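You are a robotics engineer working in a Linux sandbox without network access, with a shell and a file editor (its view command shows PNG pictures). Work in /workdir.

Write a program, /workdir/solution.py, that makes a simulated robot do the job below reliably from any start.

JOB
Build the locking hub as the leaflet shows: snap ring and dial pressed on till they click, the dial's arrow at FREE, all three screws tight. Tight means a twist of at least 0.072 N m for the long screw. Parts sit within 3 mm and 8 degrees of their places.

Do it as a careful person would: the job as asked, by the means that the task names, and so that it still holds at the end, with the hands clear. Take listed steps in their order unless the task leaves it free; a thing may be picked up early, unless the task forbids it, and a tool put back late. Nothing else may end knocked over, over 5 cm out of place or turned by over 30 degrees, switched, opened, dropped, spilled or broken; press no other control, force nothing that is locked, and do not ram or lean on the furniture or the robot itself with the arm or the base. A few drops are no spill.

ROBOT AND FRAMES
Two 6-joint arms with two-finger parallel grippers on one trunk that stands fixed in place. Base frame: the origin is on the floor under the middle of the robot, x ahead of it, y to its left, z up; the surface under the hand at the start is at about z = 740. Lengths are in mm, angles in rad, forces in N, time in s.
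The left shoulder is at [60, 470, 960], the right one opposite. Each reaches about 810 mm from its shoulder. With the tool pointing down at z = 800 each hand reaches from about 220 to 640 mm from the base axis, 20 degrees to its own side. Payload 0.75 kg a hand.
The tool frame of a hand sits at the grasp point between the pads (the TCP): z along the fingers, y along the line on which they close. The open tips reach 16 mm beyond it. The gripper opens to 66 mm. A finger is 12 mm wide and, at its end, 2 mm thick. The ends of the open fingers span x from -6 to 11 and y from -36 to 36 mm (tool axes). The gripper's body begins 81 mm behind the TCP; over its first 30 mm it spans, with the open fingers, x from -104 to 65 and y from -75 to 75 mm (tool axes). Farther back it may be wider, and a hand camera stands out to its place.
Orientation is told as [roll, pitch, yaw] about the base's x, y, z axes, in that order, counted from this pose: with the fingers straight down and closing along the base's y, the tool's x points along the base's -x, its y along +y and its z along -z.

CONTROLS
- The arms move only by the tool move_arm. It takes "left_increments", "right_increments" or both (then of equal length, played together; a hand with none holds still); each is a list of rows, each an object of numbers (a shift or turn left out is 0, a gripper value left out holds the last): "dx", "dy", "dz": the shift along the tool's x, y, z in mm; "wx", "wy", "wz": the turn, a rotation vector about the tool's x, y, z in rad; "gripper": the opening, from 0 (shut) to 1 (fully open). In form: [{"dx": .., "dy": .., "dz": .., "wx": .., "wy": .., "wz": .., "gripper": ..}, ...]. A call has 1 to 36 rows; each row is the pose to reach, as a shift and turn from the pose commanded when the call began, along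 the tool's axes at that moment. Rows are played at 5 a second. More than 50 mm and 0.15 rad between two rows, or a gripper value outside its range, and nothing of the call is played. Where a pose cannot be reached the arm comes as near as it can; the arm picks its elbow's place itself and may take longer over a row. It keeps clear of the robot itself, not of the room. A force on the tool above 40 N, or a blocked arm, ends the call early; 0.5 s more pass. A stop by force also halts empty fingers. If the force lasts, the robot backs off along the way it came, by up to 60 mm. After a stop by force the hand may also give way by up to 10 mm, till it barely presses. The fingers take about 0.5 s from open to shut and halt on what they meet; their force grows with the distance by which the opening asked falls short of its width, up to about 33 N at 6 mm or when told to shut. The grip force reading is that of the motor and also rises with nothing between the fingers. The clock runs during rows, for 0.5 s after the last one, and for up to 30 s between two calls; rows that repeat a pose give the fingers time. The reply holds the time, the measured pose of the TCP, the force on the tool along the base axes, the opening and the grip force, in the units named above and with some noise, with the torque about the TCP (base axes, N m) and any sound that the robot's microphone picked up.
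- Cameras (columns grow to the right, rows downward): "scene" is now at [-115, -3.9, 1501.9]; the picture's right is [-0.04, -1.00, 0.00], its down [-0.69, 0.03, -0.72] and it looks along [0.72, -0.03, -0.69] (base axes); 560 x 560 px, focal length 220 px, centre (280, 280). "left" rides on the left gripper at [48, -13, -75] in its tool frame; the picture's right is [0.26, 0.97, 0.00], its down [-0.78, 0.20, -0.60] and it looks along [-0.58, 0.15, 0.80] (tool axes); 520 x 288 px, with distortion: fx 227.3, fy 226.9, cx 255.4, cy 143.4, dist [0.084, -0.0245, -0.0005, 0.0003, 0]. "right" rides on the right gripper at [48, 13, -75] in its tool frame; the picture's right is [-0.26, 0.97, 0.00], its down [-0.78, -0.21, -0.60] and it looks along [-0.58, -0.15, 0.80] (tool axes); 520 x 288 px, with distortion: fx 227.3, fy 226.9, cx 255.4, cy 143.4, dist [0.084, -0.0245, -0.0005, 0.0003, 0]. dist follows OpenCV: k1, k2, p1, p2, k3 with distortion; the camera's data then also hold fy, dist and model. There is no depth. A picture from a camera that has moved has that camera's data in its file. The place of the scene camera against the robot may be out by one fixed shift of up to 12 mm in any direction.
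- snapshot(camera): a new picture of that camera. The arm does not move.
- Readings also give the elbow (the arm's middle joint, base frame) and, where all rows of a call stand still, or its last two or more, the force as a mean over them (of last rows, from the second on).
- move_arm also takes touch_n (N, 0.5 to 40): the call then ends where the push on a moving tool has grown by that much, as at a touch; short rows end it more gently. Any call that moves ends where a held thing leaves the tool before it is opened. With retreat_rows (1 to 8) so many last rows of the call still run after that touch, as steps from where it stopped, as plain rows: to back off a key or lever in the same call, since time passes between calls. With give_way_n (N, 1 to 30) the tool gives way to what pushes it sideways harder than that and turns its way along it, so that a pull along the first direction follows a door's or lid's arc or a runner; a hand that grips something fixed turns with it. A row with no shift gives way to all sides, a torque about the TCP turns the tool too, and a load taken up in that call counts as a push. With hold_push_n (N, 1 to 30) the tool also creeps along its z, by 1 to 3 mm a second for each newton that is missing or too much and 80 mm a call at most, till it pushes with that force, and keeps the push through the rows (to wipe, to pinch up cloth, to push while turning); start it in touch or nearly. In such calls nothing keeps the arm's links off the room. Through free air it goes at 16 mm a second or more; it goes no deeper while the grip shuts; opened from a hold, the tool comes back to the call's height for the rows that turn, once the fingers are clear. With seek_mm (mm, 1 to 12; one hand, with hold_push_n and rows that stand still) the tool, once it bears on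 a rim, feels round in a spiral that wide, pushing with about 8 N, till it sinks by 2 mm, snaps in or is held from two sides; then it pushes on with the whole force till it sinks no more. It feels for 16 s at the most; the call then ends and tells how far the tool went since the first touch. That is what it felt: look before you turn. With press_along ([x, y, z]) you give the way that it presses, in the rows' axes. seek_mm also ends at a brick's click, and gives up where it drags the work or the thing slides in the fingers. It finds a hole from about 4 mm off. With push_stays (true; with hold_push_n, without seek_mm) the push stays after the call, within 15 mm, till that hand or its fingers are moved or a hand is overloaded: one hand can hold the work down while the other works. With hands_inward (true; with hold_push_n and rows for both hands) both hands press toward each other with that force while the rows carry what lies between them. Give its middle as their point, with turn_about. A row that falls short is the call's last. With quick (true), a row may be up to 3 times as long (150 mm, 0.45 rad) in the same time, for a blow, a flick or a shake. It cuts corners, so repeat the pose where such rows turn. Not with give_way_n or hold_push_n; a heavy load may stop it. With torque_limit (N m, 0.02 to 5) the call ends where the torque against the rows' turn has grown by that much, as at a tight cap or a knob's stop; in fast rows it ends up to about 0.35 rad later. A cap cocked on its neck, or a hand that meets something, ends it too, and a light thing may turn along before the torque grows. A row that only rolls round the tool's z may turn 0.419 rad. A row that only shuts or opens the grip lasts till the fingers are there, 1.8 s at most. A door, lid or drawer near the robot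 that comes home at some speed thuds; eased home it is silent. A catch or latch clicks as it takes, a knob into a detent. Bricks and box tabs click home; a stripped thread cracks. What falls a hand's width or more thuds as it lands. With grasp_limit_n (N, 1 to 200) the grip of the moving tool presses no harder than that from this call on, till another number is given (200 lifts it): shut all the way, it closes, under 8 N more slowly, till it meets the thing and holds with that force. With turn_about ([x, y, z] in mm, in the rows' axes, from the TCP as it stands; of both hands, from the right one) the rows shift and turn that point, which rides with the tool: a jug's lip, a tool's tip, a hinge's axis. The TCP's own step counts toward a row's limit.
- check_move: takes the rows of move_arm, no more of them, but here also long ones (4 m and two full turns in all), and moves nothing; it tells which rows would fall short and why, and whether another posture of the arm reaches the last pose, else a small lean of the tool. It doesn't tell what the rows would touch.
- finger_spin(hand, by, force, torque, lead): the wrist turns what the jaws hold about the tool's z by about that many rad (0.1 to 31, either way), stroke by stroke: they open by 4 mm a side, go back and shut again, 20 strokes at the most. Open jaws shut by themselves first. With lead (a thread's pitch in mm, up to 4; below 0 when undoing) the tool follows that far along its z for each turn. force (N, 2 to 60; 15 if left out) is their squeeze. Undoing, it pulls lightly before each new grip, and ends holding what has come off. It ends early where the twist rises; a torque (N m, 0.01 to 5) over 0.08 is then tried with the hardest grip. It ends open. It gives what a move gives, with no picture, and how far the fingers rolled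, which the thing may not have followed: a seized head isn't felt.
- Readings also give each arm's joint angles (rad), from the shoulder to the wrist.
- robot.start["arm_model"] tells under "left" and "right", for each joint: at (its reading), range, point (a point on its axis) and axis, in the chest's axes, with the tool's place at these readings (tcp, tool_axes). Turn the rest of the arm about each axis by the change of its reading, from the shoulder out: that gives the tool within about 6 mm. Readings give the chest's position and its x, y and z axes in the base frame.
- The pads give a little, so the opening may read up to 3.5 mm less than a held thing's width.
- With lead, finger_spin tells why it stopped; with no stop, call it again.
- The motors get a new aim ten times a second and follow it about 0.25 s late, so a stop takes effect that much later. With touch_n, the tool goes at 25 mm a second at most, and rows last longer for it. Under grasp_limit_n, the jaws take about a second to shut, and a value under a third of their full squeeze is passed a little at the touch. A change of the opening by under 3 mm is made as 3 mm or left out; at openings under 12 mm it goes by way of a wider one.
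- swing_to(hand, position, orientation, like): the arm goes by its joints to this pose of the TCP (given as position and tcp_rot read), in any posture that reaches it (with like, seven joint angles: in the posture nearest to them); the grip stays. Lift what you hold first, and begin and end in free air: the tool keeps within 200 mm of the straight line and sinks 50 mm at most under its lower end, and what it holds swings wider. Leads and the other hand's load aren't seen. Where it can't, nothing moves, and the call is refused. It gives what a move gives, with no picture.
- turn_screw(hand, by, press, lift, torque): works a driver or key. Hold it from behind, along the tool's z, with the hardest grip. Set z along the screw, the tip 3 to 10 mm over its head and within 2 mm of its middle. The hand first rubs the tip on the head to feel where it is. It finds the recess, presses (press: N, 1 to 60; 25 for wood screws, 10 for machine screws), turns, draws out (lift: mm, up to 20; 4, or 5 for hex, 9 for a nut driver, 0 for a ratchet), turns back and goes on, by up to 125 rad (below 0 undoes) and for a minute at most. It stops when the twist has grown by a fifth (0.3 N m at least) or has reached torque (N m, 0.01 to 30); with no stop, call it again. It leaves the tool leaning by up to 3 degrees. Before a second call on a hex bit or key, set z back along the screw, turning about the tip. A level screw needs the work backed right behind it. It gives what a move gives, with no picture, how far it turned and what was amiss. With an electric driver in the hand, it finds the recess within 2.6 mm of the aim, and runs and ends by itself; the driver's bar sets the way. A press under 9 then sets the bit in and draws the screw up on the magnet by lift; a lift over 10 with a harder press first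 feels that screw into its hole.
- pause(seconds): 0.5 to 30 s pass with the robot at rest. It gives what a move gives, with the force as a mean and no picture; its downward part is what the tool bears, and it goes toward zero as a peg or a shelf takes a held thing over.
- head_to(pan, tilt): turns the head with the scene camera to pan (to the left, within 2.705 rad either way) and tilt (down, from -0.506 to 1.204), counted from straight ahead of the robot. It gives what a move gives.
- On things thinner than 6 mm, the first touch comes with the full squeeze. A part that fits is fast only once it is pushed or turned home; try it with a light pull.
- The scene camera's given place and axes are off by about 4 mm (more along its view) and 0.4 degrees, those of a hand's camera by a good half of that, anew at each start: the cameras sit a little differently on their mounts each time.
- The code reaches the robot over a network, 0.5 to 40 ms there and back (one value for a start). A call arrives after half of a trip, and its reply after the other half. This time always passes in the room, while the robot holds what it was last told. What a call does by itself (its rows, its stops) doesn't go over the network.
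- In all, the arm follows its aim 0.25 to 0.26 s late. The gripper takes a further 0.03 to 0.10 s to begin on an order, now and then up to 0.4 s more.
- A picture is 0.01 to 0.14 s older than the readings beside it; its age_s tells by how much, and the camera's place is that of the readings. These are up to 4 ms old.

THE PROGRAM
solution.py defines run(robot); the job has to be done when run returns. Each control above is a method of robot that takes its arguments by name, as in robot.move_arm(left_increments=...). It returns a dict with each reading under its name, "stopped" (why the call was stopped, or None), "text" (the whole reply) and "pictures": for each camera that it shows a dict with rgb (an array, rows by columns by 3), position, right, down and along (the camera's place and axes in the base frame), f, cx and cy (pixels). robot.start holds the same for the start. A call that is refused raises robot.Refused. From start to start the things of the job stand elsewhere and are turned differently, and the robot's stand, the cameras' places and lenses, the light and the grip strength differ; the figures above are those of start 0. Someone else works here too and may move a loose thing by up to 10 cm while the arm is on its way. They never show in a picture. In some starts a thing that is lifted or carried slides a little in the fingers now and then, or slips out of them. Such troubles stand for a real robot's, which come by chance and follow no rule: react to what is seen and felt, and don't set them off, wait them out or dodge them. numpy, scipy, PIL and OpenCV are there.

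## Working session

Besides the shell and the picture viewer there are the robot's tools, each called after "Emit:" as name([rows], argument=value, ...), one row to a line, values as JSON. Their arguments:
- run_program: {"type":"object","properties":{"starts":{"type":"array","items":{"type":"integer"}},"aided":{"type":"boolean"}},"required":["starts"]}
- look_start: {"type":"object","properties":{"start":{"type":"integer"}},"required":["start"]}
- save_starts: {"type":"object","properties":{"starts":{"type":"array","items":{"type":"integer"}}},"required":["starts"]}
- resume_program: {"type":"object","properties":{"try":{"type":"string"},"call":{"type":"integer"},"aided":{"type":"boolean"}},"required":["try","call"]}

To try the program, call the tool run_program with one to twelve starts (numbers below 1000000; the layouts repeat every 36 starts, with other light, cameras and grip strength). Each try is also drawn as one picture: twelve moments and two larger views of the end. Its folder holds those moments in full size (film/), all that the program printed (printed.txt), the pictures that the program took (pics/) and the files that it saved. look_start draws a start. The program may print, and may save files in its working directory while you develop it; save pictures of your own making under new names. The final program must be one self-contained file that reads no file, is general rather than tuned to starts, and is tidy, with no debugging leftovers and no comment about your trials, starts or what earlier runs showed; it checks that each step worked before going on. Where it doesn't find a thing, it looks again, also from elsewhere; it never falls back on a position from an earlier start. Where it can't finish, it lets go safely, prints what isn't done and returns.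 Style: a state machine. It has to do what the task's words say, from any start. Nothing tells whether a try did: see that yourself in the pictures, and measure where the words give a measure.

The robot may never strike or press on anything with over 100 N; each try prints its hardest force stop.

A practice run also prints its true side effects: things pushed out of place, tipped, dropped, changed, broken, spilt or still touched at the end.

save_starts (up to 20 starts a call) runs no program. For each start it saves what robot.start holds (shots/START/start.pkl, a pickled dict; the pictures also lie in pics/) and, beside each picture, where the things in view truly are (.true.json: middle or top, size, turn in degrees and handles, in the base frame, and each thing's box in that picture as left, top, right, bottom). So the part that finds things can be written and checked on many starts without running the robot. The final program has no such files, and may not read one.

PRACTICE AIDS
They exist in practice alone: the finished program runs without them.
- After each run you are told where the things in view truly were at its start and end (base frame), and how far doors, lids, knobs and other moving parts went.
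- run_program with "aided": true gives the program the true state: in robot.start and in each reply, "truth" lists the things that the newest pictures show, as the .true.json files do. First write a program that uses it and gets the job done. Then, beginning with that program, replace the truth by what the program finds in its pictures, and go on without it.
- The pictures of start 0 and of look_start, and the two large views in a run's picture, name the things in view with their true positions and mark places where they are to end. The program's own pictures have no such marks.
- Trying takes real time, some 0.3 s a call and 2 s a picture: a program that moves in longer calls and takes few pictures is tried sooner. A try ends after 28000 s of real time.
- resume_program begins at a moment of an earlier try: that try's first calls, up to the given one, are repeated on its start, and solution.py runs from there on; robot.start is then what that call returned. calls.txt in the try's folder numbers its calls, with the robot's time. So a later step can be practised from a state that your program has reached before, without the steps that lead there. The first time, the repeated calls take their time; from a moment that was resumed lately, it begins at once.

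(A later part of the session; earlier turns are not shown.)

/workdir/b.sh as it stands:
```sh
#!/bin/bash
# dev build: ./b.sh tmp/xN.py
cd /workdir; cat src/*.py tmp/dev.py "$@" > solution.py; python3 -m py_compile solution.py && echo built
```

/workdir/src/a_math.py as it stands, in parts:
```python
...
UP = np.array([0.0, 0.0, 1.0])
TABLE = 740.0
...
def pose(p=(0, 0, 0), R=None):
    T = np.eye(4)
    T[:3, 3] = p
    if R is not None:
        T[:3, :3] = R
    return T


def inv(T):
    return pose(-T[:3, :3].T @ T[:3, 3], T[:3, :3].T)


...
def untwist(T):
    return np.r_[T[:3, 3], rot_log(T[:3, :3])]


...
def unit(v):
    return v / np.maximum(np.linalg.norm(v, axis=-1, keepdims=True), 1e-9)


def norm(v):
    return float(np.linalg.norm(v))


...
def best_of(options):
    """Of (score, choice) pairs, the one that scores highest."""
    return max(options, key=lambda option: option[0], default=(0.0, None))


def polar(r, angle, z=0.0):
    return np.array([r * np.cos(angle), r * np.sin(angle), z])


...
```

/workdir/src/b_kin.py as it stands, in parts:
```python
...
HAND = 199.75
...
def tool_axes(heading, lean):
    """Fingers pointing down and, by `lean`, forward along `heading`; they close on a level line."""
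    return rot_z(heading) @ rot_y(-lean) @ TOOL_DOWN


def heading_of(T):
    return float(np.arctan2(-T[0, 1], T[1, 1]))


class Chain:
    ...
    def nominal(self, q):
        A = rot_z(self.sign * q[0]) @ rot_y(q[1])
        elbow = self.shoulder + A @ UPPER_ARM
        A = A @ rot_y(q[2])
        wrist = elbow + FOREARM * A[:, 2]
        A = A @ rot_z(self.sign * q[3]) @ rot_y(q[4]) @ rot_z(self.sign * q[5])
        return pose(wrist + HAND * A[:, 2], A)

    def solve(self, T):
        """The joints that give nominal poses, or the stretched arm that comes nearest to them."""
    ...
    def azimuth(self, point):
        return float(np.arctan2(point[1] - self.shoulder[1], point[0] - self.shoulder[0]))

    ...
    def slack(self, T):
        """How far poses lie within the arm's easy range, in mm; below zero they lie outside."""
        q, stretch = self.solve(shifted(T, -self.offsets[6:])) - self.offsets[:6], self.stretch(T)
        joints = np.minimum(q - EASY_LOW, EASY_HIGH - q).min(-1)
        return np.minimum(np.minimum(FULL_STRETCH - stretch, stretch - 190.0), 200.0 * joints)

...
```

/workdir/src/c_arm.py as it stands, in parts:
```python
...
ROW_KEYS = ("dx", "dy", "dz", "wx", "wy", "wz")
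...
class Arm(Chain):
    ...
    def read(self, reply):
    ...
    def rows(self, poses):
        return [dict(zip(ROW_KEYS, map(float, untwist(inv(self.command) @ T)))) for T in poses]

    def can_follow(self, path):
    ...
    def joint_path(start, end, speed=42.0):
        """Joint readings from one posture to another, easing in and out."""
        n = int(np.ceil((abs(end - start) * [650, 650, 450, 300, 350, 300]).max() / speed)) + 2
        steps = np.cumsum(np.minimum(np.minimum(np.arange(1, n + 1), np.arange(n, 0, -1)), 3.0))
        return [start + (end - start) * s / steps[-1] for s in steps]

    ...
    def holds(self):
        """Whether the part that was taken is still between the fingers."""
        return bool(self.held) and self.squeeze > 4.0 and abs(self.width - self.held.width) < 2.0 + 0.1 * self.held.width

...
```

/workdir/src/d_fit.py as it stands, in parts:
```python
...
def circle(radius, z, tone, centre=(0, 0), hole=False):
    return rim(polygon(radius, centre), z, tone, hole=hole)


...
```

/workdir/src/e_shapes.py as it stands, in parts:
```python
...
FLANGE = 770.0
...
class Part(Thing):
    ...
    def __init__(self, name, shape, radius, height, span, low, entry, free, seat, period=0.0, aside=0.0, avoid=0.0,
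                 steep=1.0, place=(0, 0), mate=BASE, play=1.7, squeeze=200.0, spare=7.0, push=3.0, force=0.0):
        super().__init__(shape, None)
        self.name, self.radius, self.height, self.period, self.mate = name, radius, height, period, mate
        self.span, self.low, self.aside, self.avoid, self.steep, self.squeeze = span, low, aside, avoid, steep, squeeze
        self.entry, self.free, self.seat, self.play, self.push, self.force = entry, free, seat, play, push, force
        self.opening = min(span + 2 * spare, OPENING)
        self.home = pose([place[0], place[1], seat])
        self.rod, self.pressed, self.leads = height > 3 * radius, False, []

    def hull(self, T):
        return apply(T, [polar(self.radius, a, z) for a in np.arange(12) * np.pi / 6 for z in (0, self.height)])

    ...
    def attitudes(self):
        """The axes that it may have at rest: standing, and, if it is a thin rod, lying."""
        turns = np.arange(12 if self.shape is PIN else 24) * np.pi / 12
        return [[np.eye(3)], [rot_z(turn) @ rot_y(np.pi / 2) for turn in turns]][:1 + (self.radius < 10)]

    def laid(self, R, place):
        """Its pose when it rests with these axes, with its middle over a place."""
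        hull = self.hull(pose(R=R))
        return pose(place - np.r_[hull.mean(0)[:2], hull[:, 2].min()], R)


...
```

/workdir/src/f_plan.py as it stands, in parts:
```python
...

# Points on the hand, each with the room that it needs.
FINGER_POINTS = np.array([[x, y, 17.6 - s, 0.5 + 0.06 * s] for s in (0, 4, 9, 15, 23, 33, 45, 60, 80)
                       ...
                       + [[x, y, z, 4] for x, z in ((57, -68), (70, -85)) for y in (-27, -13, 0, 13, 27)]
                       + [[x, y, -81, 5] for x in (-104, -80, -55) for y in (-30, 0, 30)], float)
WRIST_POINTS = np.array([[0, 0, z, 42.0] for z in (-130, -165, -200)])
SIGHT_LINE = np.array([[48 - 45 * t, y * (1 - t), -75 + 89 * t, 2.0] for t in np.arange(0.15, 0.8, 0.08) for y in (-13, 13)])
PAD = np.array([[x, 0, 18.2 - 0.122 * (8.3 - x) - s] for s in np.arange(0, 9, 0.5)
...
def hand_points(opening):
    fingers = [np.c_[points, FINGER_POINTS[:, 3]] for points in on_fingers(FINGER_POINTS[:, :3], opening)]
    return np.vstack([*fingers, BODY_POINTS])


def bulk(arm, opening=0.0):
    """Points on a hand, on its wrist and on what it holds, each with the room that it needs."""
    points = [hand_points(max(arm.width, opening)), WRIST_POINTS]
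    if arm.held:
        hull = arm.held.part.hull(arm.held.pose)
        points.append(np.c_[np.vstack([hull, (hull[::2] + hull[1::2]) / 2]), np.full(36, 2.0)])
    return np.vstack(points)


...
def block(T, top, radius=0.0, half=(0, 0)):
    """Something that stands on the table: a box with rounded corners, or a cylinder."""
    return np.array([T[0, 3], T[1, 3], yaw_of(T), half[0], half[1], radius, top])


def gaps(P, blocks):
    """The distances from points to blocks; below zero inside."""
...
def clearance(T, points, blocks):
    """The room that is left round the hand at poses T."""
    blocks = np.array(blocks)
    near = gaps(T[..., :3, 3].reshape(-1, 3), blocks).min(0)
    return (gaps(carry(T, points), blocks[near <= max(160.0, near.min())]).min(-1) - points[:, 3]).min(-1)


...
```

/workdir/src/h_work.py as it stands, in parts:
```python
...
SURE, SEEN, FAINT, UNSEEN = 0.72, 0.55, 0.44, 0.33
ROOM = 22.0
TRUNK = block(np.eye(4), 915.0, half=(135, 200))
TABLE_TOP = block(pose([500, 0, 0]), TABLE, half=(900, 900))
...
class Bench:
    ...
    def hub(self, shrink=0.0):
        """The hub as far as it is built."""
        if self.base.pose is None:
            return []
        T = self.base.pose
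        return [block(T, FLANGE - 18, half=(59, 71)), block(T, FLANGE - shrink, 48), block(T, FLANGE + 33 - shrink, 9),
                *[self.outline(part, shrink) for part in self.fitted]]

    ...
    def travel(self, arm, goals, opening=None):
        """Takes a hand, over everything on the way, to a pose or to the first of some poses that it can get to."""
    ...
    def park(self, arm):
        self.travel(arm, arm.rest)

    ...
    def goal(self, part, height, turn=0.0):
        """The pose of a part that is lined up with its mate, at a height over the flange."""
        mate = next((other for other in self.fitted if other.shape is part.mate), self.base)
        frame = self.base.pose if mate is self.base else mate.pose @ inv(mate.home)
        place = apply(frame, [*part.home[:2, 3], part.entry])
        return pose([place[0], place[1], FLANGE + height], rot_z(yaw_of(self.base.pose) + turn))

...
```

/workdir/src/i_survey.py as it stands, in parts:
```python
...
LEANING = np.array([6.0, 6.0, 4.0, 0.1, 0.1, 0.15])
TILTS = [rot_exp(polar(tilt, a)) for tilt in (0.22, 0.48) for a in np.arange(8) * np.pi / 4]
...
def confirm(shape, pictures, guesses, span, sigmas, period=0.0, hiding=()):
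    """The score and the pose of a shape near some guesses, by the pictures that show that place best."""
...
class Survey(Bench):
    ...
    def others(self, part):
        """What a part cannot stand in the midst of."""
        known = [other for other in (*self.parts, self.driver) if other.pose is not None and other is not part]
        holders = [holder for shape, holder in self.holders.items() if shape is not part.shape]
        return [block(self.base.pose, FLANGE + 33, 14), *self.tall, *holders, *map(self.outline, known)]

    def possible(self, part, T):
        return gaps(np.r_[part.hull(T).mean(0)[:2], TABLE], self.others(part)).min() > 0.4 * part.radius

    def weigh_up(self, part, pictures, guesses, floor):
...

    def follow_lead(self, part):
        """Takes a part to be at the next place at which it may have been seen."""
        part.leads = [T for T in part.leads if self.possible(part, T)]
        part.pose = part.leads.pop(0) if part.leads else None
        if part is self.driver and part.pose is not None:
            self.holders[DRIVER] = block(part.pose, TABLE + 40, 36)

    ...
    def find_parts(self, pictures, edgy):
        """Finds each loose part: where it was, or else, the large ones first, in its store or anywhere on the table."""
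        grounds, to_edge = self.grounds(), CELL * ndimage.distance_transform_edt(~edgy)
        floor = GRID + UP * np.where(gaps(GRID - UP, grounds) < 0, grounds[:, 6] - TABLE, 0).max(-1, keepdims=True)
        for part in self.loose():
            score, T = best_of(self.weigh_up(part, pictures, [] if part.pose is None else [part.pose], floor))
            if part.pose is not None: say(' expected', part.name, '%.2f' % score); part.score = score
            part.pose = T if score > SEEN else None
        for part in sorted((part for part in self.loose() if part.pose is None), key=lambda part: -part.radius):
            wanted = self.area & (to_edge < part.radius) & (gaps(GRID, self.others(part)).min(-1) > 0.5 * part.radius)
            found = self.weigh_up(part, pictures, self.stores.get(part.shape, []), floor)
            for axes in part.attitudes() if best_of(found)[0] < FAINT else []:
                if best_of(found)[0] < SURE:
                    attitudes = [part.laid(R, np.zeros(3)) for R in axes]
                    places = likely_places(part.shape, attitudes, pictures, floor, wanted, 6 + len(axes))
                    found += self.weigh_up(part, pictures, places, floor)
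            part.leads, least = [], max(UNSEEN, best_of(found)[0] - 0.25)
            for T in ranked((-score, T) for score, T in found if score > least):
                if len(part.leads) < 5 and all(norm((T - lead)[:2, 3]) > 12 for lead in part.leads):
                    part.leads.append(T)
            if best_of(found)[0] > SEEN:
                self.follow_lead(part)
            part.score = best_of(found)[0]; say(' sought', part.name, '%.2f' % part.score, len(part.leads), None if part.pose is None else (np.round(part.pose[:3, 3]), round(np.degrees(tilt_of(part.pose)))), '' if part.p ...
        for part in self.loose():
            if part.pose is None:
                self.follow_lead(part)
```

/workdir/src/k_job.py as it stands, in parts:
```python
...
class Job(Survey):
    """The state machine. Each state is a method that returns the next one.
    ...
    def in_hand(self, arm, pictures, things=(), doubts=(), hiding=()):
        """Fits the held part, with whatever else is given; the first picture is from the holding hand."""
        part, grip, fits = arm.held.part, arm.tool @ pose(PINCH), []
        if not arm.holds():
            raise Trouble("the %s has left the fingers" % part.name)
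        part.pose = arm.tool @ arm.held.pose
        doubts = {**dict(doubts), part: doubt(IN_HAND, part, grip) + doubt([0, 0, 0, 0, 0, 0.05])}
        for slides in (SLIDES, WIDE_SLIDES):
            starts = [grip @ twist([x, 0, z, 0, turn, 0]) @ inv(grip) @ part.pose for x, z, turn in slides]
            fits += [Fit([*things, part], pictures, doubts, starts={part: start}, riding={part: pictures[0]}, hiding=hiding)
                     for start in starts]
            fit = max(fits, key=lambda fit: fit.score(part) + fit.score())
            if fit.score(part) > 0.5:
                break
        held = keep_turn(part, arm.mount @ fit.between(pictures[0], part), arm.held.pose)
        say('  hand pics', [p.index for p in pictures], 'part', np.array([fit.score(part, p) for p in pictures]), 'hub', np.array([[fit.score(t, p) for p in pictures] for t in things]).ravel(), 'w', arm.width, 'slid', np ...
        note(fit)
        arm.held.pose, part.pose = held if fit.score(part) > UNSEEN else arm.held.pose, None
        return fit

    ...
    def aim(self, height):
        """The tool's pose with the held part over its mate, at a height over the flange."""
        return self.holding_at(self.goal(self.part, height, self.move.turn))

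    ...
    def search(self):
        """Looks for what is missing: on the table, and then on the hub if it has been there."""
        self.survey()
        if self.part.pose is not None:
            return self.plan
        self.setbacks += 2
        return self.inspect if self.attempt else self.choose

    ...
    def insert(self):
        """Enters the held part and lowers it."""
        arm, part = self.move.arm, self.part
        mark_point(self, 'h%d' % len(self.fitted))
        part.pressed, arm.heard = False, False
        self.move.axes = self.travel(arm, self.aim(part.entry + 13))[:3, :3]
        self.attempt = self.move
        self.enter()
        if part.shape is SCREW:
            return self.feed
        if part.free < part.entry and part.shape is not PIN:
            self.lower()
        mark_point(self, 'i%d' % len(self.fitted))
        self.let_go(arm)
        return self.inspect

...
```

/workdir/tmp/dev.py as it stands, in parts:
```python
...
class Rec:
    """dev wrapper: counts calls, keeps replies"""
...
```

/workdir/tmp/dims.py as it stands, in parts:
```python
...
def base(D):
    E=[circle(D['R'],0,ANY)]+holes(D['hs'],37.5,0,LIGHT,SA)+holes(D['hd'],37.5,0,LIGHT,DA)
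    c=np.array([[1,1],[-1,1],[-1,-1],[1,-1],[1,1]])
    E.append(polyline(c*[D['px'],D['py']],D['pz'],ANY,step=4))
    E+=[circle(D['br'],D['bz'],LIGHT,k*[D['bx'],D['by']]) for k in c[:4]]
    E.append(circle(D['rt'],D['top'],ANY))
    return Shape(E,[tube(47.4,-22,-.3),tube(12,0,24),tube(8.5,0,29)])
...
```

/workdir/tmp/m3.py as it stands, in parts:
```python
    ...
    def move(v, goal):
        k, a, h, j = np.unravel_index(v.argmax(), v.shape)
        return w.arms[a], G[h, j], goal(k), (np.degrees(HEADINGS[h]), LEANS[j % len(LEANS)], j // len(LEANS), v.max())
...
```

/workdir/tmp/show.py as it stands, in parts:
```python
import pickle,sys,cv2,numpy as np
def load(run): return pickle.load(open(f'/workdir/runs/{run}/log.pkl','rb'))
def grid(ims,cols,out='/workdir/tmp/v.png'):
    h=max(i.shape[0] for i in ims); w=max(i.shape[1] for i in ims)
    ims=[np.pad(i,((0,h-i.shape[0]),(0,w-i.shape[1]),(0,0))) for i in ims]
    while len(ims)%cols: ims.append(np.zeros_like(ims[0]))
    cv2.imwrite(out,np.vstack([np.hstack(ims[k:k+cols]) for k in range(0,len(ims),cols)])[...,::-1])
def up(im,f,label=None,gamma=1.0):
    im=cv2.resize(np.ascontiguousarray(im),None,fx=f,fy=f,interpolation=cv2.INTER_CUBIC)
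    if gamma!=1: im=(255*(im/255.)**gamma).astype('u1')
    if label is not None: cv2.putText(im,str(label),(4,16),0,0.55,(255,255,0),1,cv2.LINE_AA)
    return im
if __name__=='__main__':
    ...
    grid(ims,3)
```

```bash
cd /workdir; grep -h "body" runs/0[45]*/dbg.txt | grep -v "hub body" | cut -c1-260 | awk '{k=$0; gsub(/[0-9]/,"",k); if(!(k in s)){s[k]=1; print}}' | head -12; grep -n "PLAN\|TROUBLE" runs/051_start1/dbg.txt | cut -c1-200 | head -8; python3 - <<'E'
import pickle
s=pickle.load(open('shots/0/start.pkl','rb'))
print(s.keys()); print(s['arm_model']['left'] if 'arm_model' in s else None)
E
```

```text
  [253] TEXT: right hand out of reach, approached as far as the arm can: row 17 (row 17: the arm would meet the robot's body; short by 11.0 mm and 0.035 rad)
  [259] TEXT: left hand out of reach, approached as far as the arm can: row 22 (row 22: the arm would meet the robot's body; short by 3.0 mm and 0.0 rad)
  [266] TEXT: left hand would fall short: row 1 (row 1: the arm would meet the robot's body; short by 15.0 mm and 0.0 rad; another posture of the arm reaches the last pose)
  [448] TEXT: left hand would fall short: row 23 (row 23: the arm would meet the robot's body; short by 9.0 mm and 0.0 rad; no clear posture reaches the last pose from here; 
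  [580] TEXT: left hand would fall short: row 23, 24 (row 23: the arm would meet the robot's body; short by 4.0 mm and 0.0 rad; no clear posture reaches the last pose from he
  [581] TEXT: left hand would fall short: row 27 (row 27: the arm would meet the robot's body; short by 22.0 mm and 0.0 rad; no clear posture reaches the last pose from here;
49:PLAN dowel pin left worth 2.30 at [436. 507. 740.] tilt 0.00 lean 0.00 heading 33 turn 0 None False t 189
86:PLAN dowel pin left worth 1.25 at [434. 243. 744.] tilt 1.57 lean 1.57 heading -88 turn 40 [283.78 -64.59] False t 259
98:PLAN dowel pin left worth 2.45 at [286. -68. 744.] tilt 1.57 lean 0.62 heading -48 turn 20 None False t 300
102:TROUBLE Trouble the hand was stopped on its way in close_in setbacks 0.5 t 314
104:PLAN dowel pin left worth 2.45 at [288. -68. 744.] tilt 1.58 lean 0.63 heading -45 turn 40 None False t 320
139:TROUBLE Trouble the hand was stopped on its way in close_in setbacks 1.5 t 326
140:PLAN dowel pin left worth 2.46 at [288. -68. 744.] tilt 1.58 lean 0.63 heading -45 turn 30 None False t 332
142:TROUBLE Trouble the hand was stopped on its way in close_in setbacks 2.5 t 340
dict_keys(['stopped', 'text', 't', 'left_position', 'left_tcp_rot', 'left_wrist_force', 'left_ft_torque', 'left_gripper_width', 'left_finger_force', 'left_joint angles', 'left_elbow', 'right_position', 'right_tcp_rot', 'right_wrist_force', 'right_ft_torque', 'right_gripper_width', 'right_finger_force', 'right_joint angles', 'right_elbow', 'chest position', 'chest axes', 'head pan, tilt', 'pictures', 'arm_model'])
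{'at': [0.90129, 0.26686, 0.0, 1.43222, 0.00244, 1.45857, 0.89762], 'range': [[-3.05433, 3.05433], [-1.81514, 1.22173], [0.0, 0.0], [0.03491, 3.10669], [-3.05433, 3.05433], [-1.8326, 2.19911], [-3.05433, 3.05433]], 'point': [[60.0, 470.0, -48.0], [60.0, 470.0, 0.0], [60.0, 470.0, 0.0], [144.8, 362.9, 273.7], [267.9, 207.4, 248.1], [329.4, 129.6, 235.3], [328.2, 130.8, 130.6]], 'axis': [[0.0, 0.0, -1.0], [0.7841, 0.6207, 0.0], [0.0, 0.0, 0.0], [0.7841, 0.6207, 0.0], [-0.6156, 0.7776, 0.1279], [0.7839, 0.6209, -0.0024], [0.0119, -0.0112, 0.9999]], 'slides': [False, False, False, False, False, False, False], 'tcp': [327.1, 131.9, 35.6], 'tool_axes': [[-0.9999, 0.0025, 0.0111], [0.0026, 0.9999, 0.0111], [-0.0111, 0.0112, -0.9999]]}
```

View /workdir/runs/051_start1/film.png

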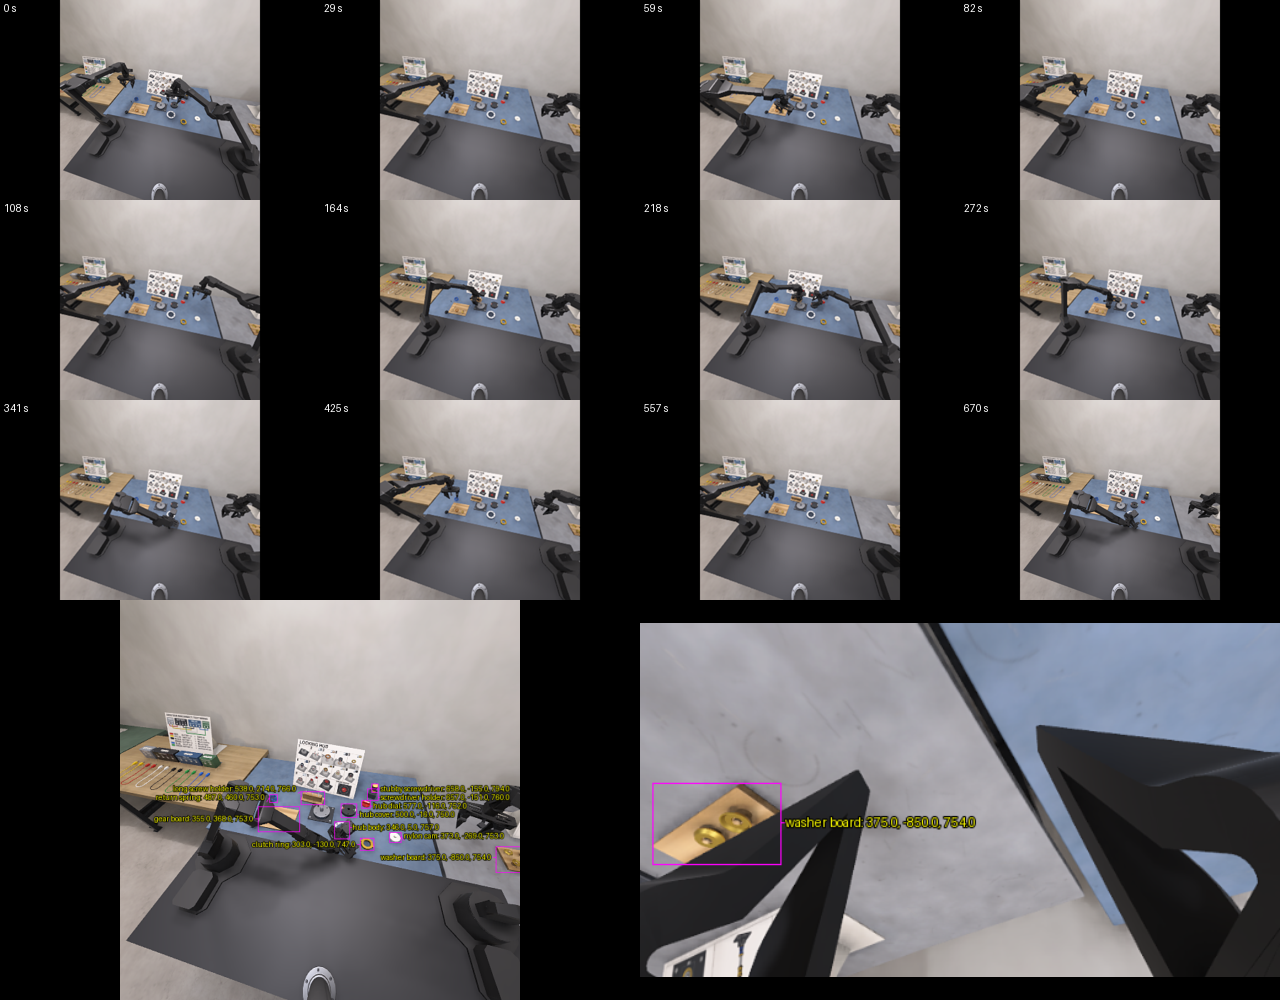

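```bash
cd /workdir; cp -r src old/src_ctx12; python3 - <<'E'
import re
p='src/c_arm.py'; s=open(p).read()
old='''        return [dict(zip(ROW_KEYS, map(float, untwist(inv(self.command) @ T)))) for T in poses]
'''
new='''        """Poses as rows, whose turns run on past half a circle."""
        steps = [np.zeros(6)]
        for T in poses:
            step = untwist(inv(self.command) @ T)
            other_way = np.r_[step[:3], step[3:] - 2 * np.pi * unit(step[3:])]
            steps.append(min((step, other_way), key=lambda row: norm((row - steps[-1])[3:])))
        return [dict(zip(ROW_KEYS, map(float, step))) for step in steps[1:]]
'''
assert old in s; open(p,'w').write(s.replace(old,new))
E
cat > tmp/x24.py <<'E'
import re
def run(robot):
    w = Job(Rec(robot))
    arm = w.arms[0]
    w.park(w.arms[1])
    rng = np.random.default_rng(0); out = []
    xs = np.linspace(430, 185, 36)
    while len(out) < 260:
        y, z = rng.uniform(-150, 600), rng.uniform(750, 900)
        lean = rng.uniform(-0.3, 1.0); heading = arm.azimuth([300, y]) + rng.uniform(-2.5, 2.5) * rng.uniform()
        poses = np.array([pose([x, y, z], tool_axes(heading, lean)) for x in xs])
        ok = arm.slack(poses) > 0
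        if not ok[0] or ok.sum() < 10: continue
        n = 36 if ok.all() else int(np.argmin(ok))
        if n < 10: continue
        q = arm.joint_path(arm.q, arm.solve(poses[0]))
        lead = [arm.nominal(k) for k in q[::-max(1, len(q) // 3 + 1)][::-1]]
        seq = lead + list(poses[1:n][::1])
        seq = seq[:36]
        text = robot.check_move(left_increments=arm.rows(seq))['text']
        m = re.search(r'\(row (\d+): ([^;]*)', text)
        out.append((seq, len(lead), int(m.group(1)) if m else None, m.group(2) if m else ''))
    _pk.dump(out, open('probe.pkl', 'wb'))
    print('done')
E
./b.sh tmp/x24.py
```

```text
built
```

Emit:
run_program(starts=[1], aided=true)

```text
start 1: the program ran to its end; ended at 7 s after 262 calls; force stops 0; side effects: none; picture: runs/052_start1/film.png
truly, at the start (base frame, mm): dowel pin middle [433.0, 255.0, 744.0], turned -178.0 degrees; dowel pin middle [436.0, 504.0, 753.0], turned 111.0 degrees; bronze thrust washer middle [320.0, 378.0, 766.0], turned -89.0 degrees; drive gear middle [278.0, 482.0, 756.0], turned 124.0 degrees; return spring middle [487.0, 460.0, 753.0], turned 73.0 degrees; hub body middle [346.0, 5.0, 757.0], turned -169.0 degrees; clutch ring middle [303.0, -130.0, 747.0], turned 70.0 degrees; nylon cam middle [373.0, -269.0, 753.0], turned 86.0 degrees; hub cover middle [500.0, -16.0, 750.0], turned 90.0 degrees; long screw middle [538.0, 214.0, 784.0], turned -94.0 degrees; long screw middle [535.0, 174.0, 784.0], turned -94.0 degrees; hub dial middle [577.0, -116.0, 752.0], turned 77.0 degrees; gear board middle [355.0, 368.0, 753.0], turned -89.0 degrees; long screw holder middle [538.0, 214.0, 766.0], turned -94.0 degrees; stubby screwdriver middle [658.0, -155.0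, 794.0], turned -109.0 degrees; screwdriver holder middle [657.0, -151.0, 760.0], turned -102.0 degrees
truly, at the end (base frame, mm): dowel pin middle [433.0, 255.0, 744.0], turned -178.0 degrees; dowel pin middle [436.0, 504.0, 753.0], turned 111.0 degrees; bronze thrust washer middle [320.0, 378.0, 766.0], turned -89.0 degrees; drive gear middle [278.0, 482.0, 756.0], turned 124.0 degrees; return spring middle [487.0, 460.0, 753.0], turned 73.0 degrees; hub body middle [346.0, 5.0, 757.0], turned -169.0 degrees; clutch ring middle [303.0, -130.0, 747.0], turned 70.0 degrees; nylon cam middle [373.0, -269.0, 753.0], turned 86.0 degrees; hub cover middle [500.0, -16.0, 750.0], turned 90.0 degrees; long screw middle [538.0, 214.0, 784.0], turned -94.0 degrees; long screw middle [535.0, 174.0, 784.0], turned -94.0 degrees; hub dial middle [577.0, -116.0, 752.0], turned 77.0 degrees; gear board middle [355.0, 368.0, 753.0], turned -89.0 degrees; long screw holder middle [538.0, 214.0, 766.0], turned -94.0 degrees
done
```

```bash
cd /workdir; cat tmp/env.py | head -30; cat > tmp/t5.py <<'E'
from env import *
import pickle, collections
out = pickle.load(open('/workdir/runs/052_start1/probe.pkl','rb'))
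print(collections.Counter(o[3] for o in out))
rows=[]
for seq,nl,r,why in out:
    if r and 'body' in why and r>nl+1:
        T=seq[r-1]; w=T[:3,3]-HAND*T[:3,2]
        lean=np.arccos(-T[2,2]); 
        rows.append((*T[:3,3],np.degrees(heading_of(T)),lean*np.sign(T[:2,2]@polar(1,heading_of(T))[:2]),*w))
rows=np.array(rows); print(len(rows)); print(np.round(rows[np.argsort(rows[:,7])],1)[::2])
E
cd tmp && python3 t5.py
```

```text
import sys,glob,time; sys.path.insert(0,'/workdir/tmp')
from show import *
for f in sorted(glob.glob('/workdir/src/*.py')): exec(compile(open(f).read(),f,'exec'))
np.set_printoptions(precision=2,suppress=True,linewidth=190)
DEG=np.array([1,1,1,57.3,57.3,57.3])
_c={}
Picture.rgb=property(lambda p:np.clip(np.exp((p.tones+(300 if p.tones.mean()<100 else 0))/60)-25,0,255))
def stream(path):
    if path in _c: return _c[path]
    out=[]
    with open(path,'rb') as f:
        while True:
            try: out.append(pickle.load(f))
            except EOFError: _c[path]=out; return out
def last_run(k=-1): return sorted(glob.glob('/workdir/runs/*'))[k]
def rundir(n):
    if n=='-': return last_run()
    return sorted(glob.glob('/workdir/runs/%03d_*'%int(n)))[0] if str(n).isdigit() else '/workdir/runs/'+n
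def mk(e,block=True,other=None):
    p=Picture(e['pic'],e['place'])
    for x in [e]*block+[other]*(other is not None):
        for H in FINGER_HULLS:
            for V in on_fingers(H,x['width']): p.cover(apply(x['tool'],V))
    return p
def overlay(p,things,crop=150,k=440,centre=None,label=None,dots=True,place=None,hiding=(),flip=True):
    """things: [(shape, pose)]"""
    z=k/crop; keep=p.pose
    if place is not None: p.pose=place
    im=cv2.resize((255*(p.rgb/255)**.7).astype('u1'),None,fx=z,fy=z,interpolation=cv2.INTER_CUBIC)
    ts=[Thing(*t) for t in things]
Counter({'': 157, "the arm would meet the robot's body": 103})
103
[[ 311.    91.8  773.2  -22.8    1.   157.1  156.5  883. ]
 [ 276.   278.5  751.    42.2    0.7  180.2  191.6  903.2]
 [ 269.   136.4  798.8  -15.2    1.   107.6  180.1  908.1]
 [ 199.   310.8  754.3 -138.7    0.6  288.   389.   915.1]
 [ 269.   134.3  800.4  -28.3    0.9  128.7  209.8  920.9]
 [ 206.   598.6  761.8  131.5    0.6  282.8  511.7  924.5]
 [ 269.    81.6  790.5   -2.5    0.8  122.8   88.   926.4]
 [ 262.   593.1  789.7  -27.8    0.8  137.7  658.5  931.7]
 [ 234.   246.2  784.   -97.6    0.7  251.1  375.4  935.4]
 [ 255.     8.3  762.6  -46.8    0.5  190.9   76.6  939.1]
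 [ 227.   136.   751.4 -120.     0.3  254.8  184.3  943.2]
 [ 255.    12.8  761.3  -68.3    0.4  225.1   87.8  944. ]
 [ 220.    89.8  778.1 -108.2    0.6  253.9  192.8  945.8]
 [ 241.   269.1  753.7  -83.4    0.2  237.5  299.5  951.1]
 [ 206.   273.3  822.7 -121.9    0.9  286.6  402.8  951.7]
 [ 199.   516.8  761.3  -12.8   -0.3  254.3  504.3  952.9]
 [ 227.   274.6  754.1  -28.1    0.   224.9  275.7  953.8]
 [ 248.   228.7  762.8  -76.7    0.3  235.2  283.1  954.6]
 [ 227.   517.7  784.1  -88.     0.5  223.6  615.2  958.4]
 [ 248.   321.8  783.8   23.7    0.4  172.7  288.7  965.8]
 [ 213.   320.7  767.9  -17.9   -0.   217.4  319.3  967.6]
 [ 234.   300.2  772.2   12.9    0.2  200.   292.4  968.8]
 [ 234.   -56.   818.9  -43.7    0.7  139.4   34.4  969.7]
 [ 213.   360.6  773.1 -152.1    0.1  233.1  371.2  971.6]
 [ 234.    25.9  776.1  -60.9    0.2  214.2   61.4  971.7]
 [ 234.   176.2  775.1  -80.3    0.1  229.9  200.3  973.3]
 [ 220.   217.2  775.5  -26.9    0.   218.3  218.   975.2]
 [ 241.   560.1  810.3  -58.6    0.6  182.9  655.2  976. ]
 [ 220.   153.4  779.8  -46.    -0.2  245.1  127.4  976.2]
 [ 213.   130.   785.7  172.7   -0.3  155.5  137.3  976.9]
 [ 241.   105.2  795.5  -37.     0.4  177.5  153.1  978.7]
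 [ 220.    59.1  832.1  -81.     0.7  198.9  192.2  979.5]
 [ 220.   331.3  801.7 -107.1    0.4  244.4  410.5  983.5]
 [ 220.   225.   787.4 -139.6    0.1  238.8  241.1  985.6]
 [ 227.   275.5  803.2  -38.2    0.3  181.6  311.3  994.4]
 [ 213.   353.8  805.7   43.7   -0.2  247.4  386.6  999.7]
 [ 206.    -0.5  814.8 -131.2    0.4  253.1   53.2 1001.4]
 [ 220.   165.7  806.8  -64.8   -0.1  232.3  139.5 1004.4]
 [ 213.    53.8  834.9  -63.     0.5  166.4  145.3 1006.2]
 [ 220.   278.9  810.9 -125.2   -0.2  199.6  249.9 1007.5]
 [ 199.   281.7  813.7   21.6    0.   193.8  279.6 1013.4]
 [ 213.    71.8  816.5  -74.3   -0.1  219.3   49.5 1014.9]
 [ 220.    77.2  818.6  -76.3    0.1  216.1   92.9 1017.7]
 [ 199.   414.8  827.   -29.5   -0.3  245.7  388.4 1019.4]
 [ 213.   120.7  836.5  -81.9    0.4  202.4  195.2 1021.6]
 [ 206.   417.4  839.1 -122.4    0.4  247.8  483.2 1023. ]
 [ 213.   562.3  829.7   79.5   -0.1  217.2  585.1 1028.1]
 [ 206.   477.7  863.6   99.2    0.6  224.   366.6 1028.7]
 [ 206.   209.5  832.4  -47.9    0.1  195.1  221.6 1031.5]
 [ 206.    71.9  836.2 -119.4   -0.1  194.9   52.1 1034.6]
 [ 206.   231.1  847.8 -110.2    0.1  215.4  256.8 1045.7]
 [ 199.   504.8  881.1  -90.7    0.3  199.7  567.6 1070.7]]
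```

```bash
cd /workdir; cat > tmp/t5.py <<'E'
from env import *
import pickle, collections
out = pickle.load(open('/workdir/runs/052_start1/probe.pkl','rb'))
bad=[];good=[]
for seq,nl,r,why in out:
    if r and r>nl+1: bad.append(seq[r-1]); good.append(seq[r-2])
    elif not r: good.append(seq[-1])
bad=np.array(bad);good=np.array(good)
for name,pts in (('hand',hand_points(66)),('hand+wrist',np.vstack([hand_points(66),WRIST_POINTS]))):
  for Z in (850,870,890,900,915,930):
    B=[block(np.eye(4),Z,half=(150,800))]
    cb=clearance(bad,pts,B); cg=clearance(good,pts,B)
    print(name,Z,'bad pct',np.percentile(cb,[0,10,50,90,100]).round(),'good',np.percentile(cg,[0,10,50,90]).round())
E
cd tmp && python3 t5.py
```

```text
hand 850 bad pct [-22.  -5.   6.  14.  46.] good [-22.   6.  21.  64.]
hand 870 bad pct [-42. -10.   2.  11.  46.] good [-42.  -2.  15.  60.]
hand 890 bad pct [-62. -19.  -2.  10.  46.] good [-61.  -9.  10.  54.]
hand 900 bad pct [-68. -21.  -3.   9.  46.] good [-62. -12.   8.  54.]
hand 915 bad pct [-68. -27.  -5.   9.  46.] good [-66. -17.   5.  53.]
hand 930 bad pct [-68. -27.  -6.   9.  46.] good [-66. -21.   2.  53.]
hand+wrist 850 bad pct [-22.  -6.   6.  14.  20.] good [-22.   5.  20.  64.]
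hand+wrist 870 bad pct [-42. -13.   1.  10.  15.] good [-42.  -3.  15.  60.]
hand+wrist 890 bad pct [-62. -23.  -4.   8.  15.] good [-61. -13.   8.  53.]
hand+wrist 900 bad pct [-68. -30.  -5.   8.  15.] good [-62. -16.   6.  53.]
hand+wrist 915 bad pct [-68. -32.  -7.   8.  15.] good [-66. -22.   2.  52.]
hand+wrist 930 bad pct [-68. -39. -10.   8.  15.] good [-66. -27.  -1.  52.]
```

```bash
cd /workdir; python3 - <<'E'
def sub(p, old, new):
    s=open(p).read(); assert s.count(old)==1, (p, old, s.count(old)); open(p,'w').write(s.replace(old,new))
sub('src/h_work.py','TRUNK = block(np.eye(4), 915.0, half=(135, 200))','TRUNK = block(np.eye(4), 886.0, half=(166, 800))')
sub('src/f_plan.py','''for y in (-30, 0, 30)], float)
WRIST_POINTS = np.array([[0, 0, z, 42.0] for z in (-130, -165, -200)])
''','''for y in (-30, 0, 30)]
                       + [[0, 0, z, 42] for z in (-130, -165, -200)], float)
''')
sub('src/f_plan.py','''    """Points on a hand, on its wrist and on what it holds, each with the room that it needs."""
    points = [hand_points(max(arm.width, opening)), WRIST_POINTS]
''','''    """Points on a hand and on what it holds, each with the room that it needs."""
    points = [hand_points(max(arm.width, opening))]
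''')
sub('src/f_plan.py','# Points on the hand, each','# Points on the hand and its wrist, each')
sub('src/e_shapes.py','self.rod, self.pressed, self.leads = height > 3 * radius, False, []','self.rod, self.pressed, self.dropped, self.leads = height > 3 * radius, False, False, []')
sub('src/i_survey.py','''        return gaps(np.r_[part.hull(T).mean(0)[:2], TABLE], self.others(part)).min() > 0.4 * part.radius
''','''        hull = part.hull(T)
        on_hub = part.dropped and hull[:, 2].min() > FLANGE - 3
        return on_hub or gaps(np.r_[hull.mean(0)[:2], TABLE], self.others(part)).min() > 0.4 * part.radius
''')
sub('src/i_survey.py','''    def follow_lead(self, part):''','''    def seek_on_hub(self, part, pictures):
        """The scores and the poses of a part that may have fallen on the hub."""
        axes = part.attitudes()[-1] if part.rod else [np.eye(3), *TILTS]
        places = [self.base.pose[:3, 3] + UP * height for height in np.arange(part.entry, max(part.entry - 30, -3), -7.0)]
        return [confirm(part.shape, pictures, [part.laid(R, place) for R in axes], 48, LEANING, part.period) for place in places]

    def follow_lead(self, part):''')
sub('src/i_survey.py','''            part.leads, least = [], max(''','''            if part.dropped and best_of(found)[0] < SURE:
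                found += self.seek_on_hub(part, pictures)
            part.leads, least = [], max(''')
sub('src/k_job.py','''        self.move.axes = self.travel(arm, self.aim(part.entry + 13))[:3, :3]
        self.attempt = self.move
''','''        over = self.aim(part.entry + 13)
        self.attempt, self.move.axes = self.move, over[:3, :3]
        self.travel(arm, over)
''')
sub('src/k_job.py','''            if not arm.holds():
                if arm.held and self.attempt is self.move:
                    self.part.pose = self.goal(self.part, self.part.entry)
                arm.held = None
''','''            if not arm.holds():
                if arm.held:
                    place = self.goal(self.part, self.part.entry)
                    over_hub = self.attempt is self.move and norm((arm.tool @ arm.held.pose - place)[:2, 3]) < 20
                    self.part.pose, self.part.dropped, arm.held = place if over_hub else None, True, None
''')
E
ls runs/045*; grep -n "driver" runs/045*/dbg.txt | cut -c1-170 | head; cat tmp/fv.py | head -30
```

```text
runs/045_start0:
calls.txt
ck_c1.pkl
ck_c10.pkl
ck_c11.pkl
ck_c12.pkl
ck_c2.pkl
ck_c3.pkl
ck_c4.pkl
ck_c5.pkl
ck_c6.pkl
ck_c7.pkl
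ck_c8.pkl
ck_c9.pkl
ck_h0.pkl
ck_h1.pkl
ck_h10.pkl
ck_h11.pkl
ck_h12.pkl
ck_h2.pkl
ck_h3.pkl
ck_h4.pkl
ck_h5.pkl
ck_h6.pkl
ck_h7.pkl
ck_h8.pkl
ck_h9.pkl
ck_i0.pkl
ck_i1.pkl
ck_i2.pkl
ck_i3.pkl
ck_i4.pkl
ck_i5.pkl
ck_i6.pkl
ck_i7.pkl
ck_i8.pkl
ck_i9.pkl
ck_n0.pkl
ck_n1.pkl
ck_n10.pkl
ck_n11.pkl
ck_n2.pkl
ck_n3.pkl
ck_n4.pkl
ck_n5.pkl
ck_n6.pkl
ck_n7.pkl
ck_n8.pkl
ck_n9.pkl
dbg.txt
film
film.png
fits2.pkl
moves.pkl
pics
pics.pkl
printed.txt
solution.py

runs/045_start2:
calls.txt
ck_c1.pkl
ck_c2.pkl
ck_c3.pkl
ck_h0.pkl
ck_h1.pkl
ck_h2.pkl
ck_h3.pkl
ck_i0.pkl
ck_i1.pkl
ck_i2.pkl
ck_i3.pkl
ck_n0.pkl
ck_n1.pkl
ck_n2.pkl
ck_n3.pkl
dbg.txt
film
film.png
fits2.pkl
moves.pkl
pics
pics.pkl
printed.txt
solution.py

runs/045_start3:
calls.txt
ck_c1.pkl
ck_c10.pkl
ck_c11.pkl
ck_c12.pkl
ck_c13.pkl
ck_c13t.pkl
ck_c2.pkl
ck_c3.pkl
ck_c4.pkl
ck_c5.pkl
ck_c6.pkl
ck_c7.pkl
ck_c8.pkl
ck_c9.pkl
ck_d1.pkl
ck_h0.pkl
ck_h1.pkl
ck_h10.pkl
ck_h11.pkl
ck_h12.pkl
ck_h2.pkl
ck_h3.pkl
ck_h4.pkl
ck_h5.pkl
ck_h6.pkl
ck_h7.pkl
ck_h8.pkl
ck_h9.pkl
ck_i0.pkl
ck_i1.pkl
ck_i2.pkl
ck_i3.pkl
ck_i4.pkl
ck_i5.pkl
ck_i6.pkl
ck_i7.pkl
ck_i8.pkl
ck_i9.pkl
ck_n0.pkl
ck_n1.pkl
ck_n10.pkl
ck_n11.pkl
ck_n12.pkl
ck_n2.pkl
ck_n3.pkl
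ck_n4.pkl
ck_n5.pkl
ck_n6.pkl
ck_n7.pkl
ck_n8.pkl
ck_n9.pkl
ck_r10.pkl
ck_r11.pkl
ck_r12.pkl
dbg.txt
film
film.png
fits2.pkl
moves.pkl
pics
pics.pkl
printed.txt
solution.py

runs/045_start4:
calls.txt
ck_c1.pkl
ck_c2.pkl
ck_c3.pkl
ck_c4.pkl
ck_c5.pkl
ck_c6.pkl
ck_c7.pkl
ck_c8.pkl
ck_c9.pkl
ck_h0.pkl
ck_h1.pkl
ck_h2.pkl
ck_h3.pkl
ck_h4.pkl
ck_h5.pkl
ck_h6.pkl
ck_h7.pkl
ck_h8.pkl
ck_i0.pkl
ck_i1.pkl
ck_i2.pkl
ck_i3.pkl
ck_i4.pkl
ck_i5.pkl
ck_i6.pkl
ck_i7.pkl
ck_i8.pkl
ck_n0.pkl
ck_n1.pkl
ck_n2.pkl
ck_n3.pkl
ck_n4.pkl
ck_n5.pkl
ck_n6.pkl
ck_n7.pkl
ck_n8.pkl
dbg.txt
film
film.png
fits2.pkl
moves.pkl
pics
pics.pkl
printed.txt
solution.py

runs/045_start7:
calls.txt
ck_c1.pkl
ck_c2.pkl
ck_c3.pkl
ck_c4.pkl
ck_c5.pkl
ck_c6.pkl
ck_c7.pkl
ck_c8.pkl
ck_h0.pkl
ck_h1.pkl
ck_h2.pkl
ck_h3.pkl
ck_h4.pkl
ck_h5.pkl
ck_h6.pkl
ck_h7.pkl
ck_i0.pkl
ck_i1.pkl
ck_i2.pkl
ck_i3.pkl
ck_i4.pkl
ck_i5.pkl
ck_i6.pkl
ck_i7.pkl
ck_n0.pkl
ck_n1.pkl
ck_n2.pkl
ck_n3.pkl
ck_n4.pkl
ck_n5.pkl
ck_n6.pkl
ck_n7.pkl
dbg.txt
film
film.png
fits2.pkl
moves.pkl
pics
pics.pkl
printed.txt
solution.py

runs/045_start9:
calls.txt
ck_c1.pkl
ck_c10.pkl
ck_c11.pkl
ck_c12.pkl
ck_c13.pkl
ck_c2.pkl
ck_c3.pkl
ck_c4.pkl
ck_c5.pkl
ck_c6.pkl
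ck_c7.pkl
ck_c8.pkl
ck_c9.pkl
ck_h0.pkl
ck_h1.pkl
ck_h10.pkl
ck_h11.pkl
ck_h12.pkl
ck_h2.pkl
ck_h3.pkl
ck_h4.pkl
ck_h5.pkl
ck_h6.pkl
ck_h7.pkl
ck_h8.pkl
ck_h9.pkl
ck_i0.pkl
ck_i1.pkl
ck_i2.pkl
ck_i3.pkl
ck_i4.pkl
ck_i5.pkl
ck_i6.pkl
ck_i7.pkl
ck_i8.pkl
ck_i9.pkl
ck_n0.pkl
ck_n1.pkl
ck_n10.pkl
ck_n11.pkl
ck_n12.pkl
ck_n2.pkl
ck_n3.pkl
ck_n4.pkl
ck_n5.pkl
ck_n6.pkl
ck_n7.pkl
ck_n8.pkl
ck_n9.pkl
ck_r10.pkl
dbg.txt
film
film.png
fits2.pkl
moves.pkl
pics
pics.pkl
printed.txt
solution.py
runs/045_start3/dbg.txt:510:PLAN stubby screwdriver right worth 3.76 lean 0.80 heading 0 turn 0 None False t 1607
runs/045_start3/dbg.txt:629:PLAN stubby screwdriver right worth 3.03 lean 0.60 heading 0 turn 0 None False t 1883
runs/045_start3/dbg.txt:631:TROUBLE the stubby screwdriver is not where it was
runs/045_start3/dbg.txt:632:SEARCH stubby screwdriver [ 617. -247.  743.] TRUE 624 -250 z735..838 yaw 75 tilt 86
runs/045_start3/dbg.txt:633:PLAN stubby screwdriver right worth 3.08 lean 0.60 heading 70 turn 0 None False t 1896
runs/045_start3/dbg.txt:635:TROUBLE the stubby screwdriver is not where it was
runs/045_start3/dbg.txt:636:SEARCH stubby screwdriver [ 617. -247.  743.] TRUE 624 -250 z735..838 yaw 75 tilt 86
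runs/045_start3/dbg.txt:637:PLAN stubby screwdriver right worth 3.32 lean 0.60 heading 70 turn 0 None False t 1909
runs/045_start3/dbg.txt:639:TROUBLE the stubby screwdriver is not where it was
runs/045_start3/dbg.txt:640:SEARCH stubby screwdriver [ 617. -247.  743.] TRUE 624 -250 z735..838 yaw 75 tilt 86
# view fits of a run: fv.py run idx,... [crop] [-n] [cols]
exec(open('/workdir/tmp/env.py').read())
run=rundir(sys.argv[1]); P=stream(run+'/pics.pkl'); F=stream(run+'/fits2.pkl') if glob.glob(run+'/fits2.pkl') else []
idx=[int(x) for x in sys.argv[2].split(',')]
crop=int(sys.argv[3]) if len(sys.argv)>3 else 200; ims=[]; cols=4 if len(idx)>6 or len(idx)==4 else 3
def pic(e):
    p=Picture(e['pic'],e['place']); p.blocked=np.unpackbits(e['blocked'])[:p.blocked.size].reshape(p.blocked.shape); return p
for i in idx:
    p=pic(P[i]); fs=[f for f in F if f[0]==i]
    if fs:
        _,place,ts=fs[-1]; ts=[t for t in ts if t[0]]; shown=[(globals()[n],T) for n,T,s in ts if s] or [(globals()[ts[0][0]],ts[0][1])]
        c=apply(shown[-1][1],[0,0,50 if shown[-1][0] is SCREW else 8])
        ims.append(overlay(p,shown,crop,1320//cols,c,i,'-n' not in sys.argv,place,[(globals()[n],T) for n,T,s in ts if not s]))
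    else: ims.append(overlay(p,[],crop,1320//cols,apply(P[i]['tool'],[0,0,25]),i))
grid(ims,cols)
```

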